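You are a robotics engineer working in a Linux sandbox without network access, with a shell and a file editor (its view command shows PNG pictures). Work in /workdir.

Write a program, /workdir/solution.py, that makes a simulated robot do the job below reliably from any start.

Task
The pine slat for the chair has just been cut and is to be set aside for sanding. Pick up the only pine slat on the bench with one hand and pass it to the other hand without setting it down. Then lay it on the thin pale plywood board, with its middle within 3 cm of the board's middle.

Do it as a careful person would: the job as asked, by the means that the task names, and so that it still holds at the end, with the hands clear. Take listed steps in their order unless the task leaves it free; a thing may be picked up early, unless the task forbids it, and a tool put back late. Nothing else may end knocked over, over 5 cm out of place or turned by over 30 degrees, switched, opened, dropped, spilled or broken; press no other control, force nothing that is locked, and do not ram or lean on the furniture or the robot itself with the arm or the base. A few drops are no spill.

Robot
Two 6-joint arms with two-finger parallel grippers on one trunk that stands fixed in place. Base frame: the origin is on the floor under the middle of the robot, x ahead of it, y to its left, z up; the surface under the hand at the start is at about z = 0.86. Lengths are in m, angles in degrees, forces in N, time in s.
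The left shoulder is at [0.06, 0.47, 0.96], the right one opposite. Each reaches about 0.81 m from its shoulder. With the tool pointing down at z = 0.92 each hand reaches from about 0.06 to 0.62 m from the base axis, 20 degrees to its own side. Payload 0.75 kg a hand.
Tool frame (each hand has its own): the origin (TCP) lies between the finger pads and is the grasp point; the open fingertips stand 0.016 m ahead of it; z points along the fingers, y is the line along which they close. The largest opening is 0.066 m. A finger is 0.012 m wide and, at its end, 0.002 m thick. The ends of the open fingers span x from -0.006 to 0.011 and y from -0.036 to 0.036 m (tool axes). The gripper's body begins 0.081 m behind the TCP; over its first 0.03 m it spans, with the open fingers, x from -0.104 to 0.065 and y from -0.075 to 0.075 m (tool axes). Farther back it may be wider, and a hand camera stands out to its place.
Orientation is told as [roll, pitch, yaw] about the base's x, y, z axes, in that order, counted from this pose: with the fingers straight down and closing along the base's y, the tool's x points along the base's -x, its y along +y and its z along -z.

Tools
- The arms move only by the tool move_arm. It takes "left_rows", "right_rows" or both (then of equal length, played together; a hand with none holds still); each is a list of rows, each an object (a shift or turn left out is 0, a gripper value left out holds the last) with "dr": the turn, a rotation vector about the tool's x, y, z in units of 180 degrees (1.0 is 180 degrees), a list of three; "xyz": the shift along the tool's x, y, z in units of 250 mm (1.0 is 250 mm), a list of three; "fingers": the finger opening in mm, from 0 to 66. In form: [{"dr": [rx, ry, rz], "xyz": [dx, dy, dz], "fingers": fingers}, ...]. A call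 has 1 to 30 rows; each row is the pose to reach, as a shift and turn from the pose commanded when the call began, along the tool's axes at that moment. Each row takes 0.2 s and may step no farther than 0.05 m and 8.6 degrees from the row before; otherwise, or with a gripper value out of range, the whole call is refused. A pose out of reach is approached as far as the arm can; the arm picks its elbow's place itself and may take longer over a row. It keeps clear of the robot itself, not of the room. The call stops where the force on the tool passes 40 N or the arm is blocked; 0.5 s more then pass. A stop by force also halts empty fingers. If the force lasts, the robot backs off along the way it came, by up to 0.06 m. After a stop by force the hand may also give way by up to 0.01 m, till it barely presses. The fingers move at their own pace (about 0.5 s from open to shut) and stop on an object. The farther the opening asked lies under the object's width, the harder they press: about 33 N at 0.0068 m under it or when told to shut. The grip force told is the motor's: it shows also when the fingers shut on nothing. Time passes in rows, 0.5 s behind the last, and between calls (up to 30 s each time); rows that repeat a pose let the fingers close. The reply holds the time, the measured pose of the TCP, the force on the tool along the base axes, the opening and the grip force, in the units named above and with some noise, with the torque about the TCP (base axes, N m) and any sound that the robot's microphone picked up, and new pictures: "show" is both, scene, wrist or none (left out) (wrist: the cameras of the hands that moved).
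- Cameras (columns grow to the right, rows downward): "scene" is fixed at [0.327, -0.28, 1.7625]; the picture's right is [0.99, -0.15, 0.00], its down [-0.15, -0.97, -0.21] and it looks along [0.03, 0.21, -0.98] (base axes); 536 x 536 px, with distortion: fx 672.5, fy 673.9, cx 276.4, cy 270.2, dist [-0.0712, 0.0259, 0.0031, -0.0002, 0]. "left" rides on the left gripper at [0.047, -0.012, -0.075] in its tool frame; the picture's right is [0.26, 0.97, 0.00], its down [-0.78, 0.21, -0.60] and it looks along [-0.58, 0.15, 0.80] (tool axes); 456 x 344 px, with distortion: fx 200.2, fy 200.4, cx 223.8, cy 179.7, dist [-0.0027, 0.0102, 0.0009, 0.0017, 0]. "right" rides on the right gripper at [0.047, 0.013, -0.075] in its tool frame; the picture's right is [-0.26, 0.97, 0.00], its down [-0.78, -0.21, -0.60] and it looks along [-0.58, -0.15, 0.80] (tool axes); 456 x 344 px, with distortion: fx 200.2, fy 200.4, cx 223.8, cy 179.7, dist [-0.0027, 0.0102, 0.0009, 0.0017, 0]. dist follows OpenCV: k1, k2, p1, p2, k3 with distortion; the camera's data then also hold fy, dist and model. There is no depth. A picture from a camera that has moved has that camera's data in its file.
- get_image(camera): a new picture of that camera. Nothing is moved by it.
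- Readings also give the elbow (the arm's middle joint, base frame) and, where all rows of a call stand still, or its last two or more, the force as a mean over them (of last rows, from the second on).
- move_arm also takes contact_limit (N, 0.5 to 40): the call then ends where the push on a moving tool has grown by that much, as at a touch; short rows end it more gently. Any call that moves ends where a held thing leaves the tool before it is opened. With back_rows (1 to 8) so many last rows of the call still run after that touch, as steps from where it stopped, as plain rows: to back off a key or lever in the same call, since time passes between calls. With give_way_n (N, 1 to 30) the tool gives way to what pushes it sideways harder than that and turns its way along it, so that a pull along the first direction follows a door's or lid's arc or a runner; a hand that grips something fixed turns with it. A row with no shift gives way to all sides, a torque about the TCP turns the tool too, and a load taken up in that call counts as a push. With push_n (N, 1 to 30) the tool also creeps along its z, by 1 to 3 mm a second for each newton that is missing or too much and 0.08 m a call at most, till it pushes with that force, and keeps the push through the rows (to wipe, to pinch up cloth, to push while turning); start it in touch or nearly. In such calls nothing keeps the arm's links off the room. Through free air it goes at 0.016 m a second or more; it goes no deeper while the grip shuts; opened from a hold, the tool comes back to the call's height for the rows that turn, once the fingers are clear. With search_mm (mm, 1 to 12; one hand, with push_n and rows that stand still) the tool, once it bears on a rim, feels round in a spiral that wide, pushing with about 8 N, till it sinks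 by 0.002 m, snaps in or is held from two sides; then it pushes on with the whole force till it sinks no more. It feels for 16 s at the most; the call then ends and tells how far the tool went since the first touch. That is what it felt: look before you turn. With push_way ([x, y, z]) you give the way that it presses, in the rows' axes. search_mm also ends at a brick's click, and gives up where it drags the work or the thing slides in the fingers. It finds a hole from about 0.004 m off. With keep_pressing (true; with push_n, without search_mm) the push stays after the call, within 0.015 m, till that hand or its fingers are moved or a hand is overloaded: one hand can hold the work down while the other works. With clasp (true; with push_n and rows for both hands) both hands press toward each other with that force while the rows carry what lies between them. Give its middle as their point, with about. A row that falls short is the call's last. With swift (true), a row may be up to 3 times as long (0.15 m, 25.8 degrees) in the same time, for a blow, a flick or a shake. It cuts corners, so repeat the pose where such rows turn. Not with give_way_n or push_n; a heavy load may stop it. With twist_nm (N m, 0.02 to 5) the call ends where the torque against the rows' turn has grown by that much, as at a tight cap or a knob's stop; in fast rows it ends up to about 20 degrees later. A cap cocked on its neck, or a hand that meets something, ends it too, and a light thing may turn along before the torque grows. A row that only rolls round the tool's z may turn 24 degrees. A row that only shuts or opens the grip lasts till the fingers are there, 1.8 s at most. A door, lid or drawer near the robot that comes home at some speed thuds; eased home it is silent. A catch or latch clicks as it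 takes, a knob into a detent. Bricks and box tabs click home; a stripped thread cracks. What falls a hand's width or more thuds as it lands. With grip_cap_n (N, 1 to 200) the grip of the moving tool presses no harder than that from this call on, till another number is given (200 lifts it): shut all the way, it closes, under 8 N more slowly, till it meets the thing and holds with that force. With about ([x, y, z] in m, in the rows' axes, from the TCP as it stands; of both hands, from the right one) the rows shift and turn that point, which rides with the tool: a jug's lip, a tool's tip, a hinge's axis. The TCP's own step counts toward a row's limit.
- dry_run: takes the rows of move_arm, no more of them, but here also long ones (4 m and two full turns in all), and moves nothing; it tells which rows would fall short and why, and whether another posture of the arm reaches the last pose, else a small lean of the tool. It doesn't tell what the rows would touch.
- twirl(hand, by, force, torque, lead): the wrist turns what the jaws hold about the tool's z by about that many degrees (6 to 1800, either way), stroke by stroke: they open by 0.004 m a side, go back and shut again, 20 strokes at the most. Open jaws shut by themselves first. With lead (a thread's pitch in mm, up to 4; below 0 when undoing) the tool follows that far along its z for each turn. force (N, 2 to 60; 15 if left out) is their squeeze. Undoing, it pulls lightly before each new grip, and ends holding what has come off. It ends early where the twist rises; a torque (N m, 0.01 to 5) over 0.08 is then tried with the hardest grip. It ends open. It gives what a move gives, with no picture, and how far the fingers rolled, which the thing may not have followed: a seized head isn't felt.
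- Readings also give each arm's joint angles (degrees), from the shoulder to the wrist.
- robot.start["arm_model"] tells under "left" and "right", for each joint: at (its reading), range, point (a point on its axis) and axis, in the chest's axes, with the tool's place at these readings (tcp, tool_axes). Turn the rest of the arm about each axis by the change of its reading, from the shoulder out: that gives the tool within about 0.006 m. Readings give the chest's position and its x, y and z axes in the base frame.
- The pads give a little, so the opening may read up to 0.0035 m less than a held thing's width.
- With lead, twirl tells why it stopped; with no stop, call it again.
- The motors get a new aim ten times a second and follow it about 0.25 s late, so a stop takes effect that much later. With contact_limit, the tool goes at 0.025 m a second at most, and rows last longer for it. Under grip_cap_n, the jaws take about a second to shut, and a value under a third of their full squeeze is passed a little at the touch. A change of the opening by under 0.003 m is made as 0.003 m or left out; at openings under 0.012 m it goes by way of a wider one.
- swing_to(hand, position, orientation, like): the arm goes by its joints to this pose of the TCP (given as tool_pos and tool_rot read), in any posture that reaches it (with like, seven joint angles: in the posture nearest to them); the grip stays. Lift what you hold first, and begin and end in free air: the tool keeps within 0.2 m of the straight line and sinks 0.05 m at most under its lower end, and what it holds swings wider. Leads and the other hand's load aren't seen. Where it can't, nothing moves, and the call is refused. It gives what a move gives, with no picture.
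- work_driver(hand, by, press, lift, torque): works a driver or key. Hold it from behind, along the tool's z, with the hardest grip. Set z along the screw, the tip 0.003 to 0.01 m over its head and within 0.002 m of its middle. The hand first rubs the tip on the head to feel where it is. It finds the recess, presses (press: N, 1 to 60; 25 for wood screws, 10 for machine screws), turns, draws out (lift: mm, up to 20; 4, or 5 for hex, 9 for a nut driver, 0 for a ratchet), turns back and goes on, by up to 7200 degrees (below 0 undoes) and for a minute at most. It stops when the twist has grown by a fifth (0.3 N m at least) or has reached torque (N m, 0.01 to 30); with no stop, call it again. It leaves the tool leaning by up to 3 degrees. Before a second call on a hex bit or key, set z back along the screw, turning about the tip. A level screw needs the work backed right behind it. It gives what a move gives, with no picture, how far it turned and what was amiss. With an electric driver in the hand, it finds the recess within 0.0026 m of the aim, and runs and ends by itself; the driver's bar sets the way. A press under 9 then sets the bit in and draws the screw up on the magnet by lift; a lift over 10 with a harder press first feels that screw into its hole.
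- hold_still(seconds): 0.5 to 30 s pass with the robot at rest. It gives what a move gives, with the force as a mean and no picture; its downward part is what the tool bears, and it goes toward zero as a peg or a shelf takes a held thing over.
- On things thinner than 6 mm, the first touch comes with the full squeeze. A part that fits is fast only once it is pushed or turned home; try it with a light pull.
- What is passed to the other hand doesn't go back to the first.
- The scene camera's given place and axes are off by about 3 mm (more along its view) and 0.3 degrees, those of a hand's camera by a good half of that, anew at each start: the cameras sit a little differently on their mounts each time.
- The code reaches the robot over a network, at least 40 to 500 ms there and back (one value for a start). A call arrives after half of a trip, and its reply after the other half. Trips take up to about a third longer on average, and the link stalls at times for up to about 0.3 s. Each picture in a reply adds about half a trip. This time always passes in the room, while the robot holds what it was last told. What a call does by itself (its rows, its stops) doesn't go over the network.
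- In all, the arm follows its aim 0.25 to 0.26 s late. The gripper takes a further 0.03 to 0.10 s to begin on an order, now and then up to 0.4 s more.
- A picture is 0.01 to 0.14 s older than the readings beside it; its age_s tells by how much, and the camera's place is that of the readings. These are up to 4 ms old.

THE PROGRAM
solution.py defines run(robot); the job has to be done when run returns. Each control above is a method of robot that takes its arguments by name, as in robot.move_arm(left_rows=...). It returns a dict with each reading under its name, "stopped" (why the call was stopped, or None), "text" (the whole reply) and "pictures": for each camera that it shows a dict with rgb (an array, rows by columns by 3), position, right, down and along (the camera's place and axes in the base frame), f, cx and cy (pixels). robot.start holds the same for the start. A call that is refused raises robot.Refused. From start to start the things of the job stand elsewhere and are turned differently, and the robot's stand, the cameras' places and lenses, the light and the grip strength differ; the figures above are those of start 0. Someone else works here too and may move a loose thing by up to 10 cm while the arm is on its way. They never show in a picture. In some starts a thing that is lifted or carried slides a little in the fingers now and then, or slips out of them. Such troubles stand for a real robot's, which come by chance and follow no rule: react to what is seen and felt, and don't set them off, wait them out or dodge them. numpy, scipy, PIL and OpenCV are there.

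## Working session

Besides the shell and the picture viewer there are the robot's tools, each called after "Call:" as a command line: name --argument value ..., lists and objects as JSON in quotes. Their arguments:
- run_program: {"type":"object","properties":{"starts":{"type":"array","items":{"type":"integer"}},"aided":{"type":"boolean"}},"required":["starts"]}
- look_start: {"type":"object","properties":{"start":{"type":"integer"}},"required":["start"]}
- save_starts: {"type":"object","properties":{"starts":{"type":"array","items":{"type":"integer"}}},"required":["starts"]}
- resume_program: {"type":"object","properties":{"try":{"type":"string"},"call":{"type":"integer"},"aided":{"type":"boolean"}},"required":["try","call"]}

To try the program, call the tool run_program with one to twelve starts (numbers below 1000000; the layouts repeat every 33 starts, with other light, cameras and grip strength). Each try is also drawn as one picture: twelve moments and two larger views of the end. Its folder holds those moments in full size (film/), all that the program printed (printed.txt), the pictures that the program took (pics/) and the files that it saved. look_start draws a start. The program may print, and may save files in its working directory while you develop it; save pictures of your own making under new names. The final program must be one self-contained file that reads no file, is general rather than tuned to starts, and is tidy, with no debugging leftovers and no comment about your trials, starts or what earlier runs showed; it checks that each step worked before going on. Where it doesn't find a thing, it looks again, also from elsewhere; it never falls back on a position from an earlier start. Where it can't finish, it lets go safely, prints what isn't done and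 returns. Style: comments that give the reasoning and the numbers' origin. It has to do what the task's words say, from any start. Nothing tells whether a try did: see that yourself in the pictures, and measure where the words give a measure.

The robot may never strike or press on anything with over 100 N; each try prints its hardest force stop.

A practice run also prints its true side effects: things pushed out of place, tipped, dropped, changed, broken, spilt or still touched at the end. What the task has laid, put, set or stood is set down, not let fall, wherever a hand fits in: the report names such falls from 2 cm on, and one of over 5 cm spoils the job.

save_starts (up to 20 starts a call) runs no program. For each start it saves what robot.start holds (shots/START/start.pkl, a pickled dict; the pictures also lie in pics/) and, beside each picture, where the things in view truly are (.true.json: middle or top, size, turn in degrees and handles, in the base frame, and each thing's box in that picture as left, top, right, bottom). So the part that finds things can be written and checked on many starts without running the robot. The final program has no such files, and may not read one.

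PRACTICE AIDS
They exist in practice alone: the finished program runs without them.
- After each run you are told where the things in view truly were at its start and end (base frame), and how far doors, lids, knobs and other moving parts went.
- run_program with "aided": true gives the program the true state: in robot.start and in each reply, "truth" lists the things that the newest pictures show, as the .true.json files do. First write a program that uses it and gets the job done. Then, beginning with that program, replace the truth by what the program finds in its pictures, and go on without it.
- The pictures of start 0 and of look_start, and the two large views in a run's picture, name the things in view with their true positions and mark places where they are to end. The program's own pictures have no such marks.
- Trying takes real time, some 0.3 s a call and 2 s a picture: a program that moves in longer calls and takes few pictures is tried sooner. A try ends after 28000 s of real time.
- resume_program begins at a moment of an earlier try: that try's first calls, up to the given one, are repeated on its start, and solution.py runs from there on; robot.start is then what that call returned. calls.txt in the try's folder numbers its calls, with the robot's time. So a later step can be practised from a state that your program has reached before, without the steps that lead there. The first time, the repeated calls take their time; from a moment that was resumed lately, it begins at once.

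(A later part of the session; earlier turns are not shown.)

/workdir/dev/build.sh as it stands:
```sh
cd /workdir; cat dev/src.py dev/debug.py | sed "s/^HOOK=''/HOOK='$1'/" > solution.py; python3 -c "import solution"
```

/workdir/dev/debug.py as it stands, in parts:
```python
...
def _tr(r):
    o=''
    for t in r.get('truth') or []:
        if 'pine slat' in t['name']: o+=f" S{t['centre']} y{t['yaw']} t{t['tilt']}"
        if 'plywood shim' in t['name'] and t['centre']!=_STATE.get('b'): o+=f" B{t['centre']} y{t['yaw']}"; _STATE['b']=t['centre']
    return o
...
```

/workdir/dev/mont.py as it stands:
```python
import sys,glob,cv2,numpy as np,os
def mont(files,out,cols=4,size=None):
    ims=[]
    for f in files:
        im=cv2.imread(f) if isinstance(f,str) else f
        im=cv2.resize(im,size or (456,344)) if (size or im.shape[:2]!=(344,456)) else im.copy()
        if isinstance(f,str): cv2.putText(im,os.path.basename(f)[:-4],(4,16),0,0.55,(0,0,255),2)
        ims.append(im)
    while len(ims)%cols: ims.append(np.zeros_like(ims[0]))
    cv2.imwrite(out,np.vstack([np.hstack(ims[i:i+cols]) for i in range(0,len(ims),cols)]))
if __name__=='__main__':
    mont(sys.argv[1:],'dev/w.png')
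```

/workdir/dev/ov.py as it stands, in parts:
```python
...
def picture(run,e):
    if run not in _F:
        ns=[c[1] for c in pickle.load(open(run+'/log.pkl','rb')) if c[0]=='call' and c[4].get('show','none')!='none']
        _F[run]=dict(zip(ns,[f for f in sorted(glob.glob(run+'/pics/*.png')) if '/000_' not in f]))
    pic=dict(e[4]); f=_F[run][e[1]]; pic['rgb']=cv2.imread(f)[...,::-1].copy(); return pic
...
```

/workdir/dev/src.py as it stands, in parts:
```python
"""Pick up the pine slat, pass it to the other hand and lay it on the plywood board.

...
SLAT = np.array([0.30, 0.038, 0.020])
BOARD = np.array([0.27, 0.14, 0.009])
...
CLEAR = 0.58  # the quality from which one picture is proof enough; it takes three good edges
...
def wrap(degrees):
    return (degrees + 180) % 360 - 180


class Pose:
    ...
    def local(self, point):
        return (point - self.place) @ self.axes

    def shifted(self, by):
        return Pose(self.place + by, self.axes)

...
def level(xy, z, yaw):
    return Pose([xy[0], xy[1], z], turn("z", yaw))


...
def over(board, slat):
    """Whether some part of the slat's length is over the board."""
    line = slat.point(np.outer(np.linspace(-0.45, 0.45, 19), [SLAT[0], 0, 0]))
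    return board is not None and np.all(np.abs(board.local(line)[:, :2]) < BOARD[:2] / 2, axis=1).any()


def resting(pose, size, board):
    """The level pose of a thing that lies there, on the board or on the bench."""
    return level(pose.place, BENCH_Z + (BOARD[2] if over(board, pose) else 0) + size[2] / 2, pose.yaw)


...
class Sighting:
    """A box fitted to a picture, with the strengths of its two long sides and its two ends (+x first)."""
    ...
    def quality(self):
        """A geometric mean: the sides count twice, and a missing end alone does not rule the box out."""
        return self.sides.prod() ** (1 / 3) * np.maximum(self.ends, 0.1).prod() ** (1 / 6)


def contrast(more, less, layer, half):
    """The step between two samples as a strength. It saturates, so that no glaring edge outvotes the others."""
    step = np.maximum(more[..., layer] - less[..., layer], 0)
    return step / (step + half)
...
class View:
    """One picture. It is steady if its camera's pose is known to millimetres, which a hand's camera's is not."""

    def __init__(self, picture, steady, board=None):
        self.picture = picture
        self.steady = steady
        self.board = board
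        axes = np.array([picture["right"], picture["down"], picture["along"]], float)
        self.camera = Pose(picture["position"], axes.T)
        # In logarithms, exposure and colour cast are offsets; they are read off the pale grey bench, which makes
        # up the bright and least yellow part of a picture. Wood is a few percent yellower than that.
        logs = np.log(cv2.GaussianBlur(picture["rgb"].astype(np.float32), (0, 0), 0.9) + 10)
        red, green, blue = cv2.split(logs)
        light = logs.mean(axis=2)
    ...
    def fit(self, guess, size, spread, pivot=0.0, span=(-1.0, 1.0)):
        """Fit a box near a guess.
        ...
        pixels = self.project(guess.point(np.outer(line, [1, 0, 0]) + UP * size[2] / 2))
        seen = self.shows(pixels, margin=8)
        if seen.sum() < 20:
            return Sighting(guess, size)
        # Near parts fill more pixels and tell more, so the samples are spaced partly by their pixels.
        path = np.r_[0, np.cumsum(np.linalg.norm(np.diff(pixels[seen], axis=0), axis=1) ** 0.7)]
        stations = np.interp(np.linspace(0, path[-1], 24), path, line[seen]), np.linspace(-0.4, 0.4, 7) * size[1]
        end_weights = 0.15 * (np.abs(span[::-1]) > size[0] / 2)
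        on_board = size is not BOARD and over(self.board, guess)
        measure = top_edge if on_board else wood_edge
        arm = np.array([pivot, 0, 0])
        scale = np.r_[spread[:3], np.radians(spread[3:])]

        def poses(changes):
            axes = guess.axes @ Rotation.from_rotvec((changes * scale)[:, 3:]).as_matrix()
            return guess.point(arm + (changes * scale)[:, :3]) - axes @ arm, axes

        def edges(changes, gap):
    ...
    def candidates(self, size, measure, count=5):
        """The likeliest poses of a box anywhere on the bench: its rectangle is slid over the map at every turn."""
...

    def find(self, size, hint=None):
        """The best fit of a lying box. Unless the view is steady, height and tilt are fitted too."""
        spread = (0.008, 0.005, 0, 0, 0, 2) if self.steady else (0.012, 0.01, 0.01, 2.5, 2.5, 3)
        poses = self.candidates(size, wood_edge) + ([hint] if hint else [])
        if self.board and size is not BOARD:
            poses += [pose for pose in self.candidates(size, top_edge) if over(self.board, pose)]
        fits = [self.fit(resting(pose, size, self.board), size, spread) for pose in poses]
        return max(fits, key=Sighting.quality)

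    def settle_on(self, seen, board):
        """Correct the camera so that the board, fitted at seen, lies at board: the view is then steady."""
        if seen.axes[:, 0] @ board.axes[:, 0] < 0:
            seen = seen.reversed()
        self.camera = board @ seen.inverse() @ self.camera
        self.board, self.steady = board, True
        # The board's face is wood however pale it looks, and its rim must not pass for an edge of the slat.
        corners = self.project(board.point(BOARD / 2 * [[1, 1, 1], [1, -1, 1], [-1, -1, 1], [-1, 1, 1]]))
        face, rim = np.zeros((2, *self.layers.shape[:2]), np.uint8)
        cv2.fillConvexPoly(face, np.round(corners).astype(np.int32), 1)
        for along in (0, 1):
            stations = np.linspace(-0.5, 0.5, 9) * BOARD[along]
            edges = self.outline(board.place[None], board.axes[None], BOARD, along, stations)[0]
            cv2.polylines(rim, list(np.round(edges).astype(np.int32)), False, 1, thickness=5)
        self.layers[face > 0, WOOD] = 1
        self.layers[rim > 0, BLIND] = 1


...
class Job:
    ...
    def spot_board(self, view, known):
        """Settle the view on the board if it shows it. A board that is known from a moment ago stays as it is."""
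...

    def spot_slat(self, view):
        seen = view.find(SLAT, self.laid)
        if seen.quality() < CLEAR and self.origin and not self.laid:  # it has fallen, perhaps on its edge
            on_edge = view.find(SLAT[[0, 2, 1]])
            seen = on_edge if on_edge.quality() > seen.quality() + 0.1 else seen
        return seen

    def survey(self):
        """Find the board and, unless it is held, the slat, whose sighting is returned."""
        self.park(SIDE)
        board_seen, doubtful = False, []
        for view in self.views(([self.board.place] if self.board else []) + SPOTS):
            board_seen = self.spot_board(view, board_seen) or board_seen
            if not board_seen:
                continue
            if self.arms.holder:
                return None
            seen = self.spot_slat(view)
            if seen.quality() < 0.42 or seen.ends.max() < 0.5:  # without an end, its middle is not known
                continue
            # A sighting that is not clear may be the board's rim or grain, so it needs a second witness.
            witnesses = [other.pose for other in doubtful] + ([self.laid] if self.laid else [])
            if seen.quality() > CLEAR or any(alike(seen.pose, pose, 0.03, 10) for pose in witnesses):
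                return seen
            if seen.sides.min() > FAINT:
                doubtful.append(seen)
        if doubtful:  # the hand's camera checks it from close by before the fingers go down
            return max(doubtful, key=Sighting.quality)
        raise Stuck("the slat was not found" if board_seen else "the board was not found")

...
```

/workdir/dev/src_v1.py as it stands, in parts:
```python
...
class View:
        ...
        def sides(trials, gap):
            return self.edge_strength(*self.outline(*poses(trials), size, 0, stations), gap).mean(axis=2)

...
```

```bash
cd /workdir && cat > dev/t17.py <<'EOF'
# redo logged survey views with the present source
import sys,pickle,glob; sys.path.insert(0,'dev')
import cv2,numpy as np
from src import *
from ov import picture
from multiprocessing import Pool
np.set_printoptions(precision=0,suppress=True,linewidth=200)
cv2.setNumThreads(1)
class R: start=None; Refused=Exception
def one(a):
    run,n=a; log=pickle.load(open(run+'/log.pkl','rb')); c=[c for c in log if c[0]=='call' and c[1]==n][0]; t=c[5]['truth']
    e=[e for e in log if e[0]=='fit' and e[1]==n][0]; scene=c[4]['show']=='scene'
    allt=[q for cc in log if cc[0]=='call' and cc[1]<=n for q in cc[5].get('truth') or []]
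    ss=[q for q in allt if 'pine slat' in q['name']][-1]; bb=[q for q in allt if 'plywood shim' in q['name']][-1]
    s=level(ss['centre'],.879,ss['yaw']); job=Job(R); job.board=level(bb['centre'],.8645,bb['yaw']%180-90)
    v=View(picture(run,e),scene); ok=job.spot_board(v,True)
    old=[f for f in log if f[0]=='find' and f[1]==n and f[2][1]==0.038][0]; oq=Sighting(None,None,old[5],old[6]).quality()
    r=v.find(SLAT)
    return f"{run[5:]:13s} {n:3d} {'scene' if scene else 'hand '} board {ok:d} tilt{ss['tilt']} z{ss['centre'][2]} oldq{oq:.2f} err{np.linalg.norm((old[4][0]-s.place)[:2])*1000:4.0f} | q{r.quality():.2f} {r.sides*100} {r.ends*100} err{s.local(r.pose.place)[:2]*1000} y{wrap(2*(r.pose.yaw-s.yaw))/2:.1f}"
J=[]
for run in sorted(sum((glob.glob('runs/'+g) for g in sys.argv[1].split(',')),[])):
    log=pickle.load(open(run+'/log.pkl','rb')); calls={c[1]:c for c in log if c[0]=='call'}
    for e in log:
        if e[0]=='find' and e[2][1]==0.038:
            s=[q for q in calls[e[1]][5].get('truth') or [] if 'pine slat' in q['name']]
            if 'all' in sys.argv or (s and s[0]['tilt']>1): J.append((run,e[1]))
with Pool(2) as p: print('\n'.join(p.map(one,J,1)))
EOF
time python3 dev/t17.py '020*'
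```

```text
020_start128   26 scene board 1 tilt3 z0.877 oldq0.56 err   3 | q0.69 [55. 88.] [57. 78.] err[-0. -0.] y0.8
020_start128   28 hand  board 1 tilt3 z0.877 oldq0.43 err  63 | q0.43 [44. 67.] [79.  0.] err[84.  4.] y-0.0
020_start128   29 hand  board 1 tilt3 z0.877 oldq0.44 err  92 | q0.45 [48. 65.] [81.  0.] err[94.  3.] y0.2
020_start128   37 scene board 1 tilt3 z0.877 oldq0.56 err   3 | q0.68 [54. 88.] [57. 78.] err[-0. -0.] y0.9
020_start128   39 hand  board 1 tilt3 z0.877 oldq0.43 err 115 | q0.43 [46. 64.] [72.  0.] err[118.   2.] y-1.0
020_start128   40 hand  board 1 tilt3 z0.877 oldq0.42 err 140 | q0.44 [48. 65.] [81.  0.] err[92.  3.] y0.3
020_start128   42 hand  board 0 tilt3 z0.877 oldq0.48 err  41 | q0.48 [56. 73.] [72.  0.] err[-41.  -2.] y2.9
020_start128   44 hand  board 0 tilt3 z0.877 oldq0.45 err 182 | q0.45 [74. 21.] [76. 46.] err[180. -22.] y-55.2
020_start128   46 hand  board 0 tilt3 z0.877 oldq0.49 err  91 | q0.49 [28. 71.] [47. 73.] err[-91.  -2.] y5.8
020_start128   48 hand  board 0 tilt3 z0.877 oldq0.41 err  26 | q0.41 [30. 47.] [82. 30.] err[ 15. -21.] y-63.9
020_start130   65 scene board 1 tilt3 z0.877 oldq0.57 err   5 | q0.70 [72. 67.] [60. 82.] err[-1.  1.] y-0.6
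020_start130   67 hand  board 1 tilt3 z0.877 oldq0.43 err  97 | q0.43 [52. 70.] [50.  0.] err[92.  0.] y-1.1
020_start130   69 hand  board 1 tilt3 z0.877 oldq0.49 err  52 | q0.49 [52. 82.] [80.  0.] err[46. -0.] y0.9
020_start130   71 hand  board 1 tilt3 z0.877 oldq0.57 err   5 | q0.60 [51. 82.] [30. 88.] err[-13.  -6.] y1.8
020_start131   59 scene board 1 tilt3 z0.877 oldq0.56 err  10 | q0.74 [91. 65.] [87. 56.] err[1. 1.] y0.1
020_start131   61 hand  board 1 tilt3 z0.877 oldq0.51 err  91 | q0.51 [60. 68.] [16. 63.] err[86.  0.] y-1.5
020_start131   63 hand  board 1 tilt3 z0.877 oldq0.51 err  61 | q0.51 [66. 69.] [12. 72.] err[56.  1.] y-1.5
020_start131   65 hand  board 1 tilt3 z0.877 oldq0.56 err   9 | q0.55 [55. 56.] [92. 30.] err[-13.  -2.] y-1.8
020_start132   23 scene board 1 tilt3 z0.877 oldq0.59 err   5 | q0.74 [62. 90.] [73. 69.] err[-0.  2.] y0.4
020_start133   29 scene board 1 tilt3 z0.877 oldq0.58 err   4 | q0.73 [68. 85.] [60. 75.] err[ 0. -0.] y-0.1
020_start133   31 hand  board 1 tilt3 z0.877 oldq0.62 err  87 | q0.61 [59. 72.] [84. 35.] err[85. -3.] y0.4
020_start133   38 scene board 1 tilt3 z0.877 oldq0.58 err   4 | q0.72 [67. 85.] [59. 76.] err[ 0. -0.] y-0.0
020_start133   40 hand  board 1 tilt3 z0.877 oldq0.61 err  83 | q0.61 [56. 72.] [82. 40.] err[83.  1.] y-1.3
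020_start73    25 scene board 1 tilt3 z0.876 oldq0.34 err   2 | q0.41 [24. 84.] [50. 24.] err[ 1. -3.] y2.1
020_start73    27 hand  board 1 tilt3 z0.876 oldq0.46 err 100 | q0.47 [45. 68.] [34. 34.] err[101.   2.] y1.7
020_start73    29 hand  board 1 tilt3 z0.876 oldq0.42 err  83 | q0.41 [38. 73.] [18. 35.] err[83.  4.] y2.0
020_start73    31 hand  board 1 tilt3 z0.876 oldq0.41 err   8 | q0.36 [21. 81.] [10. 78.] err[-9. -5.] y-1.0
020_start73    33 hand  board 1 tilt3 z0.876 oldq0.30 err 164 | q0.30 [43. 11.] [80. 42.] err[133.  94.] y-59.1
020_start73    35 hand  board 1 tilt3 z0.876 oldq0.11 err 288 | q0.11 [9. 8.] [ 0. 46.] err[-251. -144.] y53.4
020_start73    37 hand  board 1 tilt3 z0.876 oldq0.38 err  75 | q0.43 [32. 42.] [82. 40.] err[74. 16.] y13.4
real	2m36.545s
user	4m29.048s
sys	0m30.935s
```

```bash
cd /workdir && python3 - <<'EOF'
s=open('dev/src.py').read()
old=s[s.index("    def find(self, size, hint=None):"):s.index("    def settle_on(")]
new='''    def find(self, size, hint=None):
        """The best fit of a lying box. Unless the view is steady, height and tilt are fitted too."""
        spread = (0.008, 0.005, 0, 0, 0, 2) if self.steady else (0.012, 0.01, 0.01, 2.5, 2.5, 3)

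        def fits(poses):
            return [self.fit(resting(pose, size, self.board), size, spread) for pose in poses]

        found = fits(self.candidates(size, wood_edge) + ([hint] if hint else []))
        if size is not BOARD:
            if self.board:
                found += fits(pose for pose in self.candidates(size, top_edge) if over(self.board, pose))
            # The map favours a slat that is wholly in the picture, so one that is not is sought along its line.
            line = max(found, key=Sighting.quality).pose
            found += fits(line.shifted(line.axes[:, 0] * slide) for slide in (-0.12, -0.08, -0.04, 0.04, 0.08, 0.12))
        return max(found, key=Sighting.quality)

'''
open('dev/src.py','w').write(s.replace(old,new))
EOF
time python3 dev/t17.py '020*'
```

```text
020_start128   26 scene board 1 tilt3 z0.877 oldq0.56 err   3 | q0.69 [55. 88.] [57. 78.] err[-0. -0.] y0.8
020_start128   28 hand  board 1 tilt3 z0.877 oldq0.43 err  63 | q0.44 [40. 55.] [35. 41.] err[141.   5.] y-0.1
020_start128   29 hand  board 1 tilt3 z0.877 oldq0.44 err  92 | q0.45 [48. 65.] [81.  0.] err[94.  3.] y0.2
020_start128   37 scene board 1 tilt3 z0.877 oldq0.56 err   3 | q0.68 [54. 88.] [57. 78.] err[-0. -0.] y0.9
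020_start128   39 hand  board 1 tilt3 z0.877 oldq0.43 err 115 | q0.45 [48. 72.] [73.  0.] err[74.  4.] y0.1
020_start128   40 hand  board 1 tilt3 z0.877 oldq0.42 err 140 | q0.44 [48. 65.] [81.  0.] err[92.  3.] y0.3
020_start128   42 hand  board 0 tilt3 z0.877 oldq0.48 err  41 | q0.48 [55. 75.] [71.  0.] err[-66.  -6.] y1.1
020_start128   44 hand  board 0 tilt3 z0.877 oldq0.45 err 182 | q0.45 [74. 22.] [76. 46.] err[191. -22.] y-57.6
020_start128   46 hand  board 0 tilt3 z0.877 oldq0.49 err  91 | q0.64 [58. 74.] [71. 52.] err[61. 35.] y14.9
020_start128   48 hand  board 0 tilt3 z0.877 oldq0.41 err  26 | q0.41 [30. 47.] [82. 30.] err[ 15. -21.] y-63.9
020_start130   65 scene board 1 tilt3 z0.877 oldq0.57 err   5 | q0.70 [72. 67.] [60. 82.] err[-1.  1.] y-0.6
020_start130   67 hand  board 1 tilt3 z0.877 oldq0.43 err  97 | q0.51 [62. 76.] [80.  0.] err[49.  1.] y-0.3
020_start130   69 hand  board 1 tilt3 z0.877 oldq0.49 err  52 | q0.49 [52. 82.] [80.  0.] err[46. -0.] y0.9
020_start130   71 hand  board 1 tilt3 z0.877 oldq0.57 err   5 | q0.60 [51. 82.] [30. 88.] err[-13.  -6.] y1.8
020_start131   59 scene board 1 tilt3 z0.877 oldq0.56 err  10 | q0.74 [91. 65.] [87. 56.] err[1. 1.] y0.1
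020_start131   61 hand  board 1 tilt3 z0.877 oldq0.51 err  91 | q0.51 [60. 68.] [16. 63.] err[86.  0.] y-1.5
020_start131   63 hand  board 1 tilt3 z0.877 oldq0.51 err  61 | q0.51 [66. 69.] [12. 72.] err[56.  1.] y-1.5
020_start131   65 hand  board 1 tilt3 z0.877 oldq0.56 err   9 | q0.55 [55. 56.] [92. 30.] err[-13.  -2.] y-1.8
020_start132   23 scene board 1 tilt3 z0.877 oldq0.59 err   5 | q0.74 [62. 90.] [73. 69.] err[-0.  2.] y0.4
020_start133   29 scene board 1 tilt3 z0.877 oldq0.58 err   4 | q0.73 [68. 85.] [60. 75.] err[ 0. -0.] y-0.1
020_start133   31 hand  board 1 tilt3 z0.877 oldq0.62 err  87 | q0.61 [59. 72.] [84. 35.] err[85. -3.] y0.4
020_start133   38 scene board 1 tilt3 z0.877 oldq0.58 err   4 | q0.72 [67. 85.] [59. 76.] err[ 0. -0.] y-0.0
020_start133   40 hand  board 1 tilt3 z0.877 oldq0.61 err  83 | q0.61 [56. 72.] [82. 40.] err[83.  1.] y-1.3
020_start73    25 scene board 1 tilt3 z0.876 oldq0.34 err   2 | q0.41 [24. 84.] [50. 24.] err[ 1. -3.] y2.1
020_start73    27 hand  board 1 tilt3 z0.876 oldq0.46 err 100 | q0.47 [45. 68.] [34. 34.] err[101.   2.] y1.7
020_start73    29 hand  board 1 tilt3 z0.876 oldq0.42 err  83 | q0.41 [38. 73.] [18. 35.] err[83.  4.] y2.0
020_start73    31 hand  board 1 tilt3 z0.876 oldq0.41 err   8 | q0.47 [33. 63.] [60. 45.] err[121.  -5.] y4.5
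020_start73    33 hand  board 1 tilt3 z0.876 oldq0.30 err 164 | q0.34 [38. 34.] [52. 18.] err[199. -21.] y-60.8
020_start73    35 hand  board 1 tilt3 z0.876 oldq0.11 err 288 | q0.17 [15. 20.] [ 5. 29.] err[-173.  -37.] y52.5
020_start73    37 hand  board 1 tilt3 z0.876 oldq0.38 err  75 | q0.47 [34. 63.] [80. 29.] err[103.   6.] y7.2
real	3m39.013s
user	6m17.397s
sys	0m34.294s
```

```bash
cd /workdir && time python3 dev/t17.py '018_start73,019_start25,019_start98,019_start126,020_start98' all
```

```text
018_start73     3 scene board 1 tilt0 z0.87 oldq0.48 err   3 | q0.48 [47. 59.] [71. 22.] err[ 0. -4.] y0.4
018_start73     5 hand  board 1 tilt0 z0.87 oldq0.52 err  13 | q0.51 [79. 38.] [79. 26.] err[ 1. -1.] y1.1
018_start73     7 hand  board 0 tilt0 z0.87 oldq0.48 err  11 | q0.48 [33. 77.] [70. 27.] err[10.  4.] y3.8
018_start73     9 hand  board 1 tilt0 z0.87 oldq0.30 err 369 | q0.30 [28. 38.] [66.  5.] err[-254.  266.] y17.6
018_start73    11 hand  board 1 tilt0 z0.87 oldq0.10 err 280 | q0.11 [9. 8.] [42.  4.] err[ 167. -157.] y54.2
018_start73    13 hand  board 1 tilt0 z0.87 oldq0.75 err  11 | q0.73 [74. 77.] [76. 63.] err[-2. -1.] y-0.2
018_start73    20 scene board 1 tilt0 z0.87 oldq0.50 err   3 | q0.50 [47. 60.] [72. 26.] err[ 2. -4.] y0.6
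018_start73    22 hand  board 1 tilt0 z0.87 oldq0.47 err 241 | q0.56 [59. 43.] [82. 58.] err[ 50. 253.] y9.9
018_start73    31 scene board 1 tilt0 z0.87 oldq0.49 err   3 | q0.48 [47. 60.] [73. 23.] err[ 2. -3.] y0.6
018_start73    33 hand  board 0 tilt0 z0.87 oldq0.45 err 126 | q0.45 [71. 33.] [69. 22.] err[-69. 106.] y39.8
018_start73    35 hand  board 1 tilt0 z0.87 oldq0.33 err 178 | q0.34 [29. 20.] [88. 54.] err[-72. 172.] y73.3
018_start73    37 hand  board 0 tilt0 z0.87 oldq0.70 err  13 | q0.70 [82. 58.] [75. 67.] err[-11.  -6.] y-1.4
018_start73   100 scene board 1 tilt0 z0.879 oldq0.49 err  33 | q0.49 [43. 81.] [36. 30.] err[-32.  -0.] y0.3
018_start73   151 scene board 1 tilt0 z0.879 oldq0.54 err   4 | q0.52 [44. 84.] [81. 17.] err[-4.  0.] y-1.1
019_start126    4 scene board 1 tilt0 z0.87 oldq0.43 err   4 | q0.43 [53. 50.] [71. 13.] err[-2.  2.] y-0.8
019_start126    6 hand  board 1 tilt0 z0.87 oldq0.28 err 266 | q0.41 [38. 26.] [79. 59.] err[-43. 294.] y17.2
019_start126    8 hand  board 1 tilt0 z0.87 oldq0.77 err  12 | q0.78 [78. 80.] [77. 72.] err[-0. -7.] y0.1
019_start126   15 scene board 1 tilt0 z0.87 oldq0.44 err   4 | q0.44 [53. 53.] [71. 13.] err[-1.  2.] y-1.1
019_start126   17 hand  board 1 tilt0 z0.87 oldq0.33 err 272 | q0.41 [37. 27.] [54. 85.] err[-33. 288.] y9.0
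019_start126   18 hand  board 1 tilt0 z0.87 oldq0.30 err 158 | q0.30 [17. 35.] [25. 83.] err[-74. 148.] y14.2
019_start126   20 hand  board 1 tilt0 z0.87 oldq0.75 err  11 | q0.75 [76. 81.] [76. 61.] err[-3. -6.] y-0.6
019_start126   69 scene board 1 tilt0 z0.879 oldq0.55 err   5 | q0.55 [52. 88.] [82. 16.] err[-3.  1.] y0.4
019_start126  100 scene board 1 tilt0 z0.879 oldq0.51 err   5 | q0.51 [52. 87.] [87.  1.] err[0. 0.] y0.1
019_start25     4 hand  board 1 tilt0 z0.87 oldq0.42 err 240 | q0.47 [62. 20.] [82. 89.] err[-40. 237.] y13.2
019_start25     6 hand  board 1 tilt0 z0.87 oldq0.75 err   7 | q0.77 [77. 81.] [80. 68.] err[-3. -6.] y-1.0
019_start25    13 scene board 1 tilt0 z0.87 oldq0.44 err   7 | q0.44 [52. 43.] [73. 20.] err[0. 6.] y0.3
019_start25    15 hand  board 1 tilt0 z0.87 oldq0.40 err 251 | q0.52 [68. 27.] [84. 73.] err[-111.  221.] y15.3
019_start25    17 hand  board 1 tilt0 z0.87 oldq0.38 err 241 | q0.46 [76. 20.] [80. 49.] err[-48. 246.] y17.4
019_start25    19 hand  board 1 tilt0 z0.87 oldq0.76 err   4 | q0.76 [75. 81.] [77. 69.] err[ 1. -2.] y-0.4
019_start25    60 scene board 1 tilt0 z0.879 oldq0.68 err   5 | q0.69 [49. 86.] [73. 86.] err[-4. -1.] y-0.1
019_start25    87 scene board 1 tilt0 z0.879 oldq0.69 err   5 | q0.66 [49. 86.] [86. 53.] err[-2. -0.] y0.0
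019_start98     4 hand  board 1 tilt0 z0.87 oldq0.36 err 335 | q0.40 [50. 20.] [44. 90.] err[-154.  258.] y21.4
019_start98     6 hand  board 1 tilt0 z0.87 oldq0.76 err  21 | q0.76 [74. 80.] [75. 74.] err[4. 6.] y1.2
019_start98    15 hand  board 1 tilt0 z0.87 oldq0.29 err 226 | q0.37 [58. 21.] [79. 21.] err[-190.  258.] y35.3
019_start98    17 hand  board 1 tilt0 z0.87 oldq0.26 err 216 | q0.41 [56. 28.] [26. 76.] err[-239.  219.] y29.8
019_start98    19 hand  board 1 tilt0 z0.87 oldq0.76 err   8 | q0.75 [73. 81.] [74. 72.] err[-4. -7.] y-2.1
019_start98    81 hand  board 1 tilt0 z0.879 oldq0.60 err   7 | q0.62 [45. 86.] [67. 56.] err[2. 0.] y-0.2
019_start98   124 hand  board 1 tilt0 z0.879 oldq0.56 err  10 | q0.57 [44. 87.] [66. 34.] err[-2.  0.] y-0.4
020_start98     4 hand  board 1 tilt0 z0.87 oldq0.26 err   6 | q0.25 [19. 29.] [ 6. 82.] err[-190.   94.] y32.4
020_start98     6 hand  board 1 tilt0 z0.87 oldq0.75 err  16 | q0.76 [75. 81.] [75. 72.] err[-2.  1.] y0.2
020_start98    27 hand  board 1 tilt0 z0.87 oldq0.51 err   5 | q0.49 [71. 60.] [73.  0.] err[-5. -6.] y-0.4
020_start98    29 hand  board 1 tilt0 z0.87 oldq0.54 err   5 | q0.54 [76. 75.] [76.  0.] err[ 3. -1.] y0.3
020_start98    67 hand  board 1 tilt0 z0.879 oldq0.58 err  12 | q0.60 [47. 84.] [34. 86.] err[11.  5.] y-1.1
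020_start98    69 hand  board 1 tilt0 z0.879 oldq0.49 err  43 | q0.49 [50. 52.] [29. 70.] err[15. 56.] y6.0
020_start98    71 hand  board 1 tilt0 z0.879 oldq0.31 err  43 | q0.46 [47. 41.] [32. 81.] err[ 6. 61.] y6.9
020_start98    73 hand  board 0 tilt0 z0.879 oldq0.56 err  10 | q0.43 [40. 56.] [70. 19.] err[  8. -97.] y2.6
020_start98   106 hand  board 1 tilt0 z0.879 oldq0.50 err  55 | q0.49 [68. 60.] [ 0. 84.] err[ 6. 62.] y1.0
020_start98   108 hand  board 1 tilt0 z0.879 oldq0.59 err   9 | q0.60 [35. 83.] [69. 81.] err[0. 0.] y0.2
real	3m49.612s
user	6m39.548s
sys	0m46.147s
```

```bash
cd /workdir && python3 - <<'EOF'
s=open('dev/src.py').read()
old=s[s.index("    def find(self, size, hint=None):"):s.index("    def settle_on(")]
new='''    def refine(self, guess, size):
        """Fit a box that lies near a guess. Unless the view is steady, its height and tilt are fitted too."""
        spread = (0.008, 0.005, 0, 0, 0, 2) if self.steady else (0.012, 0.01, 0.01, 2.5, 2.5, 3)
        return self.fit(resting(guess, size, self.board), size, spread)

    def find(self, size, hint=None):
        """The best fit of a box that lies anywhere in the picture."""
        poses = self.candidates(size, wood_edge) + ([hint] if hint else [])
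        if self.board:
            poses += [pose for pose in self.candidates(size, top_edge) if over(self.board, pose)]
        return max((self.refine(pose, size) for pose in poses), key=Sighting.quality)

'''
s=s.replace(old,new)
s=s.replace('''        on_board = size is not BOARD and over(self.board, guess)
''','''        on_board = over(self.board, guess)
''')
s=s.replace('''    """One picture. It is steady if its camera's pose is known to millimetres, which a hand's camera's is not."""
''','''    """One picture. It is steady if its camera's pose is known to millimetres, which a hand's camera's is not.

    If the board's pose is given, a slat that overlaps the board is told from it by shade and not only by colour.
    """
''')
s=s.replace('''        return self.sides.prod() ** (1 / 3) * np.maximum(self.ends, 0.1).prod() ** (1 / 6)
''','''        return self.sides.prod() ** (1 / 3) * np.maximum(self.ends, 0.1).prod() ** (1 / 6)

    def likely(self):
        """Better than faint on the whole, and with an end, without which the middle is not known."""
        return self.quality() > 0.42 and self.ends.max() > 0.5
''')
old=s[s.index("    def spot_slat(self, view):"):s.index("    def survey(self):")]
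new='''    def spot_slat(self, view):
        if not self.origin:  # until it has been lifted, it lies flat on the bench
            view.board = None
            return view.find(SLAT)
        if self.laid:
            seen = view.refine(self.laid, self.size)
            if seen.likely():
                return seen
        seen = view.find(SLAT)
        if seen.quality() < CLEAR and not self.laid:  # it has fallen, perhaps on its edge
            on_edge = view.find(SLAT[[0, 2, 1]])
            seen = on_edge if on_edge.quality() > seen.quality() + 0.1 else seen
        return seen

'''
s=s.replace(old,new)
s=s.replace('''            if seen.quality() < 0.42 or seen.ends.max() < 0.5:  # without an end, its middle is not known
                continue
''','''            if not seen.likely():
                continue
''')
open('dev/src.py','w').write(s)
t=open('dev/t17.py').read()
t=t.replace("    r=v.find(SLAT)\n","""    tr=open(run+'/trace.txt').read().splitlines(); before=[l for l in tr if l[:3].strip().isdigit() and int(l[:3])<n]
    if any('regard_grip<pick' in l for l in before): job.origin=s
    last=[l for l in before if 'let_go<lay_down' in l or 'regard_grip<pick' in l]
    if last and 'lay_down' in last[-1]: job.laid=level(s.place+np.random.default_rng(n).normal(0,0.007,3),.879,s.yaw+2)
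    r=job.spot_slat(v)
""").replace("{ss['tilt']} z{ss['centre'][2]}","{ss['tilt']} z{ss['centre'][2]} {'laid' if job.laid else 'fell' if job.origin else 'new '}")
open('dev/t17.py','w').write(t)
EOF
time python3 dev/t17.py '018_start73,019_start25,019_start98,019_start126,020_start98,019_start73' all
```

```text
018_start73     3 scene board 1 tilt0 z0.87 new  oldq0.48 err   3 | q0.48 [47. 59.] [71. 22.] err[ 0. -4.] y0.4
018_start73     5 hand  board 1 tilt0 z0.87 new  oldq0.52 err  13 | q0.51 [79. 38.] [79. 26.] err[ 1. -1.] y1.1
018_start73     7 hand  board 0 tilt0 z0.87 new  oldq0.48 err  11 | q0.48 [33. 77.] [70. 27.] err[10.  4.] y3.8
018_start73     9 hand  board 1 tilt0 z0.87 new  oldq0.30 err 369 | q0.30 [28. 38.] [66.  5.] err[-254.  266.] y17.6
018_start73    11 hand  board 1 tilt0 z0.87 new  oldq0.10 err 280 | q0.09 [6. 5.] [35.  4.] err[ 152. -180.] y54.3
018_start73    13 hand  board 1 tilt0 z0.87 new  oldq0.75 err  11 | q0.73 [74. 77.] [76. 63.] err[-2. -1.] y-0.2
018_start73    20 scene board 1 tilt0 z0.87 new  oldq0.50 err   3 | q0.50 [47. 60.] [72. 26.] err[ 2. -4.] y0.6
018_start73    22 hand  board 1 tilt0 z0.87 new  oldq0.47 err 241 | q0.20 [29. 16.] [10. 30.] err[-59. 203.] y13.6
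018_start73    31 scene board 1 tilt0 z0.87 new  oldq0.49 err   3 | q0.48 [47. 60.] [73. 23.] err[ 2. -3.] y0.6
018_start73    33 hand  board 0 tilt0 z0.87 new  oldq0.45 err 126 | q0.45 [71. 33.] [69. 22.] err[-69. 106.] y39.8
018_start73    35 hand  board 1 tilt0 z0.87 new  oldq0.33 err 178 | q0.24 [45. 16.] [17. 21.] err[-65. 172.] y37.4
018_start73    37 hand  board 0 tilt0 z0.87 new  oldq0.70 err  13 | q0.70 [82. 58.] [75. 67.] err[-11.  -6.] y-1.4
018_start73   100 scene board 1 tilt0 z0.879 laid oldq0.49 err  33 | q0.49 [43. 81.] [36. 30.] err[-32.  -0.] y0.3
018_start73   151 scene board 1 tilt0 z0.879 laid oldq0.54 err   4 | q0.47 [84. 44.] [ 7. 78.] err[-1.  1.] y-0.1
019_start126    4 scene board 1 tilt0 z0.87 new  oldq0.43 err   4 | q0.43 [53. 50.] [71. 13.] err[-2.  2.] y-0.8
019_start126    6 hand  board 1 tilt0 z0.87 new  oldq0.28 err 266 | q0.20 [29. 17.] [ 4. 30.] err[-50. 248.] y16.4
019_start126    8 hand  board 1 tilt0 z0.87 new  oldq0.77 err  12 | q0.78 [78. 80.] [77. 72.] err[-0. -7.] y0.1
019_start126   15 scene board 1 tilt0 z0.87 new  oldq0.44 err   4 | q0.44 [53. 53.] [71. 13.] err[-1.  2.] y-1.1
019_start126   17 hand  board 1 tilt0 z0.87 new  oldq0.33 err 272 | q0.20 [29. 15.] [30.  4.] err[-74. 242.] y12.3
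019_start126   18 hand  board 1 tilt0 z0.87 new  oldq0.30 err 158 | q0.19 [29. 14.] [ 8. 30.] err[-50. 258.] y21.2
019_start126   20 hand  board 1 tilt0 z0.87 new  oldq0.75 err  11 | q0.75 [76. 81.] [76. 61.] err[-3. -6.] y-0.6
019_start126   69 scene board 1 tilt0 z0.879 laid oldq0.55 err   5 | q0.54 [88. 52.] [14. 85.] err[-2.  1.] y0.1
019_start126  100 scene board 1 tilt0 z0.879 laid oldq0.51 err   5 | q0.51 [88. 52.] [ 3. 87.] err[1. 0.] y0.4
019_start25     4 hand  board 1 tilt0 z0.87 new  oldq0.42 err 240 | q0.24 [17. 28.] [30. 30.] err[-124.   86.] y18.1
019_start25     6 hand  board 1 tilt0 z0.87 new  oldq0.75 err   7 | q0.77 [77. 81.] [80. 68.] err[-3. -6.] y-1.0
019_start25    13 scene board 1 tilt0 z0.87 new  oldq0.44 err   7 | q0.44 [52. 43.] [73. 20.] err[0. 6.] y0.3
019_start25    15 hand  board 1 tilt0 z0.87 new  oldq0.40 err 251 | q0.20 [16. 28.] [ 4. 30.] err[-86.  98.] y18.5
019_start25    17 hand  board 1 tilt0 z0.87 new  oldq0.38 err 241 | q0.25 [18. 28.] [30. 30.] err[-124.   87.] y18.1
019_start25    19 hand  board 1 tilt0 z0.87 new  oldq0.76 err   4 | q0.76 [75. 81.] [77. 69.] err[ 1. -2.] y-0.4
019_start25    60 scene board 1 tilt0 z0.879 laid oldq0.68 err   5 | q0.68 [86. 49.] [82. 69.] err[-3. -1.] y0.1
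019_start25    87 scene board 1 tilt0 z0.879 laid oldq0.69 err   5 | q0.66 [86. 49.] [53. 86.] err[-2. -0.] y0.1
019_start73     3 scene board 1 tilt0 z0.87 new  oldq0.48 err   3 | q0.48 [47. 59.] [71. 22.] err[ 0. -4.] y0.4
019_start73     5 hand  board 1 tilt0 z0.87 new  oldq0.56 err   2 | q0.56 [78. 43.] [79. 34.] err[0. 1.] y0.3
019_start73    12 scene board 1 tilt0 z0.87 new  oldq0.50 err   4 | q0.50 [48. 60.] [71. 27.] err[ 3. -4.] y0.6
019_start73    14 hand  board 1 tilt0 z0.87 new  oldq0.45 err 230 | q0.20 [29. 16.] [11. 30.] err[-59. 203.] y14.1
019_start73    16 hand  board 1 tilt0 z0.87 new  oldq0.45 err   2 | q0.39 [76. 17.] [78. 28.] err[1. 1.] y0.9
019_start73    76 scene board 1 tilt0 z0.879 laid oldq0.50 err  32 | q0.50 [42. 80.] [45. 30.] err[-32.   0.] y0.8
019_start73    78 hand  board 1 tilt0 z0.879 laid oldq0.63 err   6 | q0.62 [83. 49.] [42. 85.] err[0. 4.] y2.4
019_start73   120 scene board 1 tilt0 z0.879 laid oldq0.46 err   3 | q0.46 [84. 44.] [ 7. 66.] err[-3.  1.] y-0.6
019_start98     4 hand  board 1 tilt0 z0.87 new  oldq0.36 err 335 | q0.27 [31. 29.] [ 0. 48.] err[-6.  1.] y-3.3
019_start98     6 hand  board 1 tilt0 z0.87 new  oldq0.76 err  21 | q0.76 [74. 80.] [75. 74.] err[4. 6.] y1.2
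019_start98    15 hand  board 1 tilt0 z0.87 new  oldq0.29 err 226 | q0.18 [29. 13.] [ 4. 30.] err[-228.  186.] y30.8
019_start98    17 hand  board 1 tilt0 z0.87 new  oldq0.26 err 216 | q0.24 [27. 19.] [ 0. 75.] err[ 3. -2.] y3.0
019_start98    19 hand  board 1 tilt0 z0.87 new  oldq0.76 err   8 | q0.75 [73. 81.] [74. 72.] err[-4. -7.] y-2.1
019_start98    81 hand  board 1 tilt0 z0.879 laid oldq0.60 err   7 | q0.61 [86. 44.] [56. 67.] err[2. 1.] y-0.5
019_start98   124 hand  board 1 tilt0 z0.879 laid oldq0.56 err  10 | q0.56 [86. 44.] [33. 66.] err[-2.  0.] y-0.6
020_start98     4 hand  board 1 tilt0 z0.87 new  oldq0.26 err   6 | q0.25 [35. 21.] [ 0. 48.] err[ 1. -9.] y-4.4
020_start98     6 hand  board 1 tilt0 z0.87 new  oldq0.75 err  16 | q0.76 [75. 81.] [75. 72.] err[-2.  1.] y0.2
020_start98    27 hand  board 1 tilt0 z0.87 fell oldq0.51 err   5 | q0.49 [71. 60.] [73.  0.] err[-5. -6.] y-0.4
020_start98    29 hand  board 1 tilt0 z0.87 fell oldq0.54 err   5 | q0.54 [76. 75.] [76.  0.] err[ 3. -1.] y0.3
020_start98    67 hand  board 1 tilt0 z0.879 fell oldq0.58 err  12 | q0.60 [47. 84.] [34. 86.] err[11.  5.] y-1.1
020_start98    69 hand  board 1 tilt0 z0.879 fell oldq0.49 err  43 | q0.49 [50. 52.] [29. 70.] err[15. 56.] y6.0
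020_start98    71 hand  board 1 tilt0 z0.879 fell oldq0.31 err  43 | q0.46 [47. 41.] [32. 81.] err[ 6. 61.] y6.9
020_start98    73 hand  board 0 tilt0 z0.879 fell oldq0.56 err  10 | q0.37 [34. 56.] [73.  5.] err[ 24. -85.] y1.4
020_start98   106 hand  board 1 tilt0 z0.879 laid oldq0.50 err  55 | q0.49 [68. 60.] [ 0. 84.] err[ 6. 62.] y1.0
020_start98   108 hand  board 1 tilt0 z0.879 laid oldq0.59 err   9 | q0.60 [83. 35.] [80. 69.] err[-0.  1.] y0.2
real	3m36.908s
user	6m18.502s
sys	0m44.040s
```

```bash
cd /workdir && sh dev/build.sh "board|blind|giveup1|giveup2|board blind"
```

```text
(no output)
```

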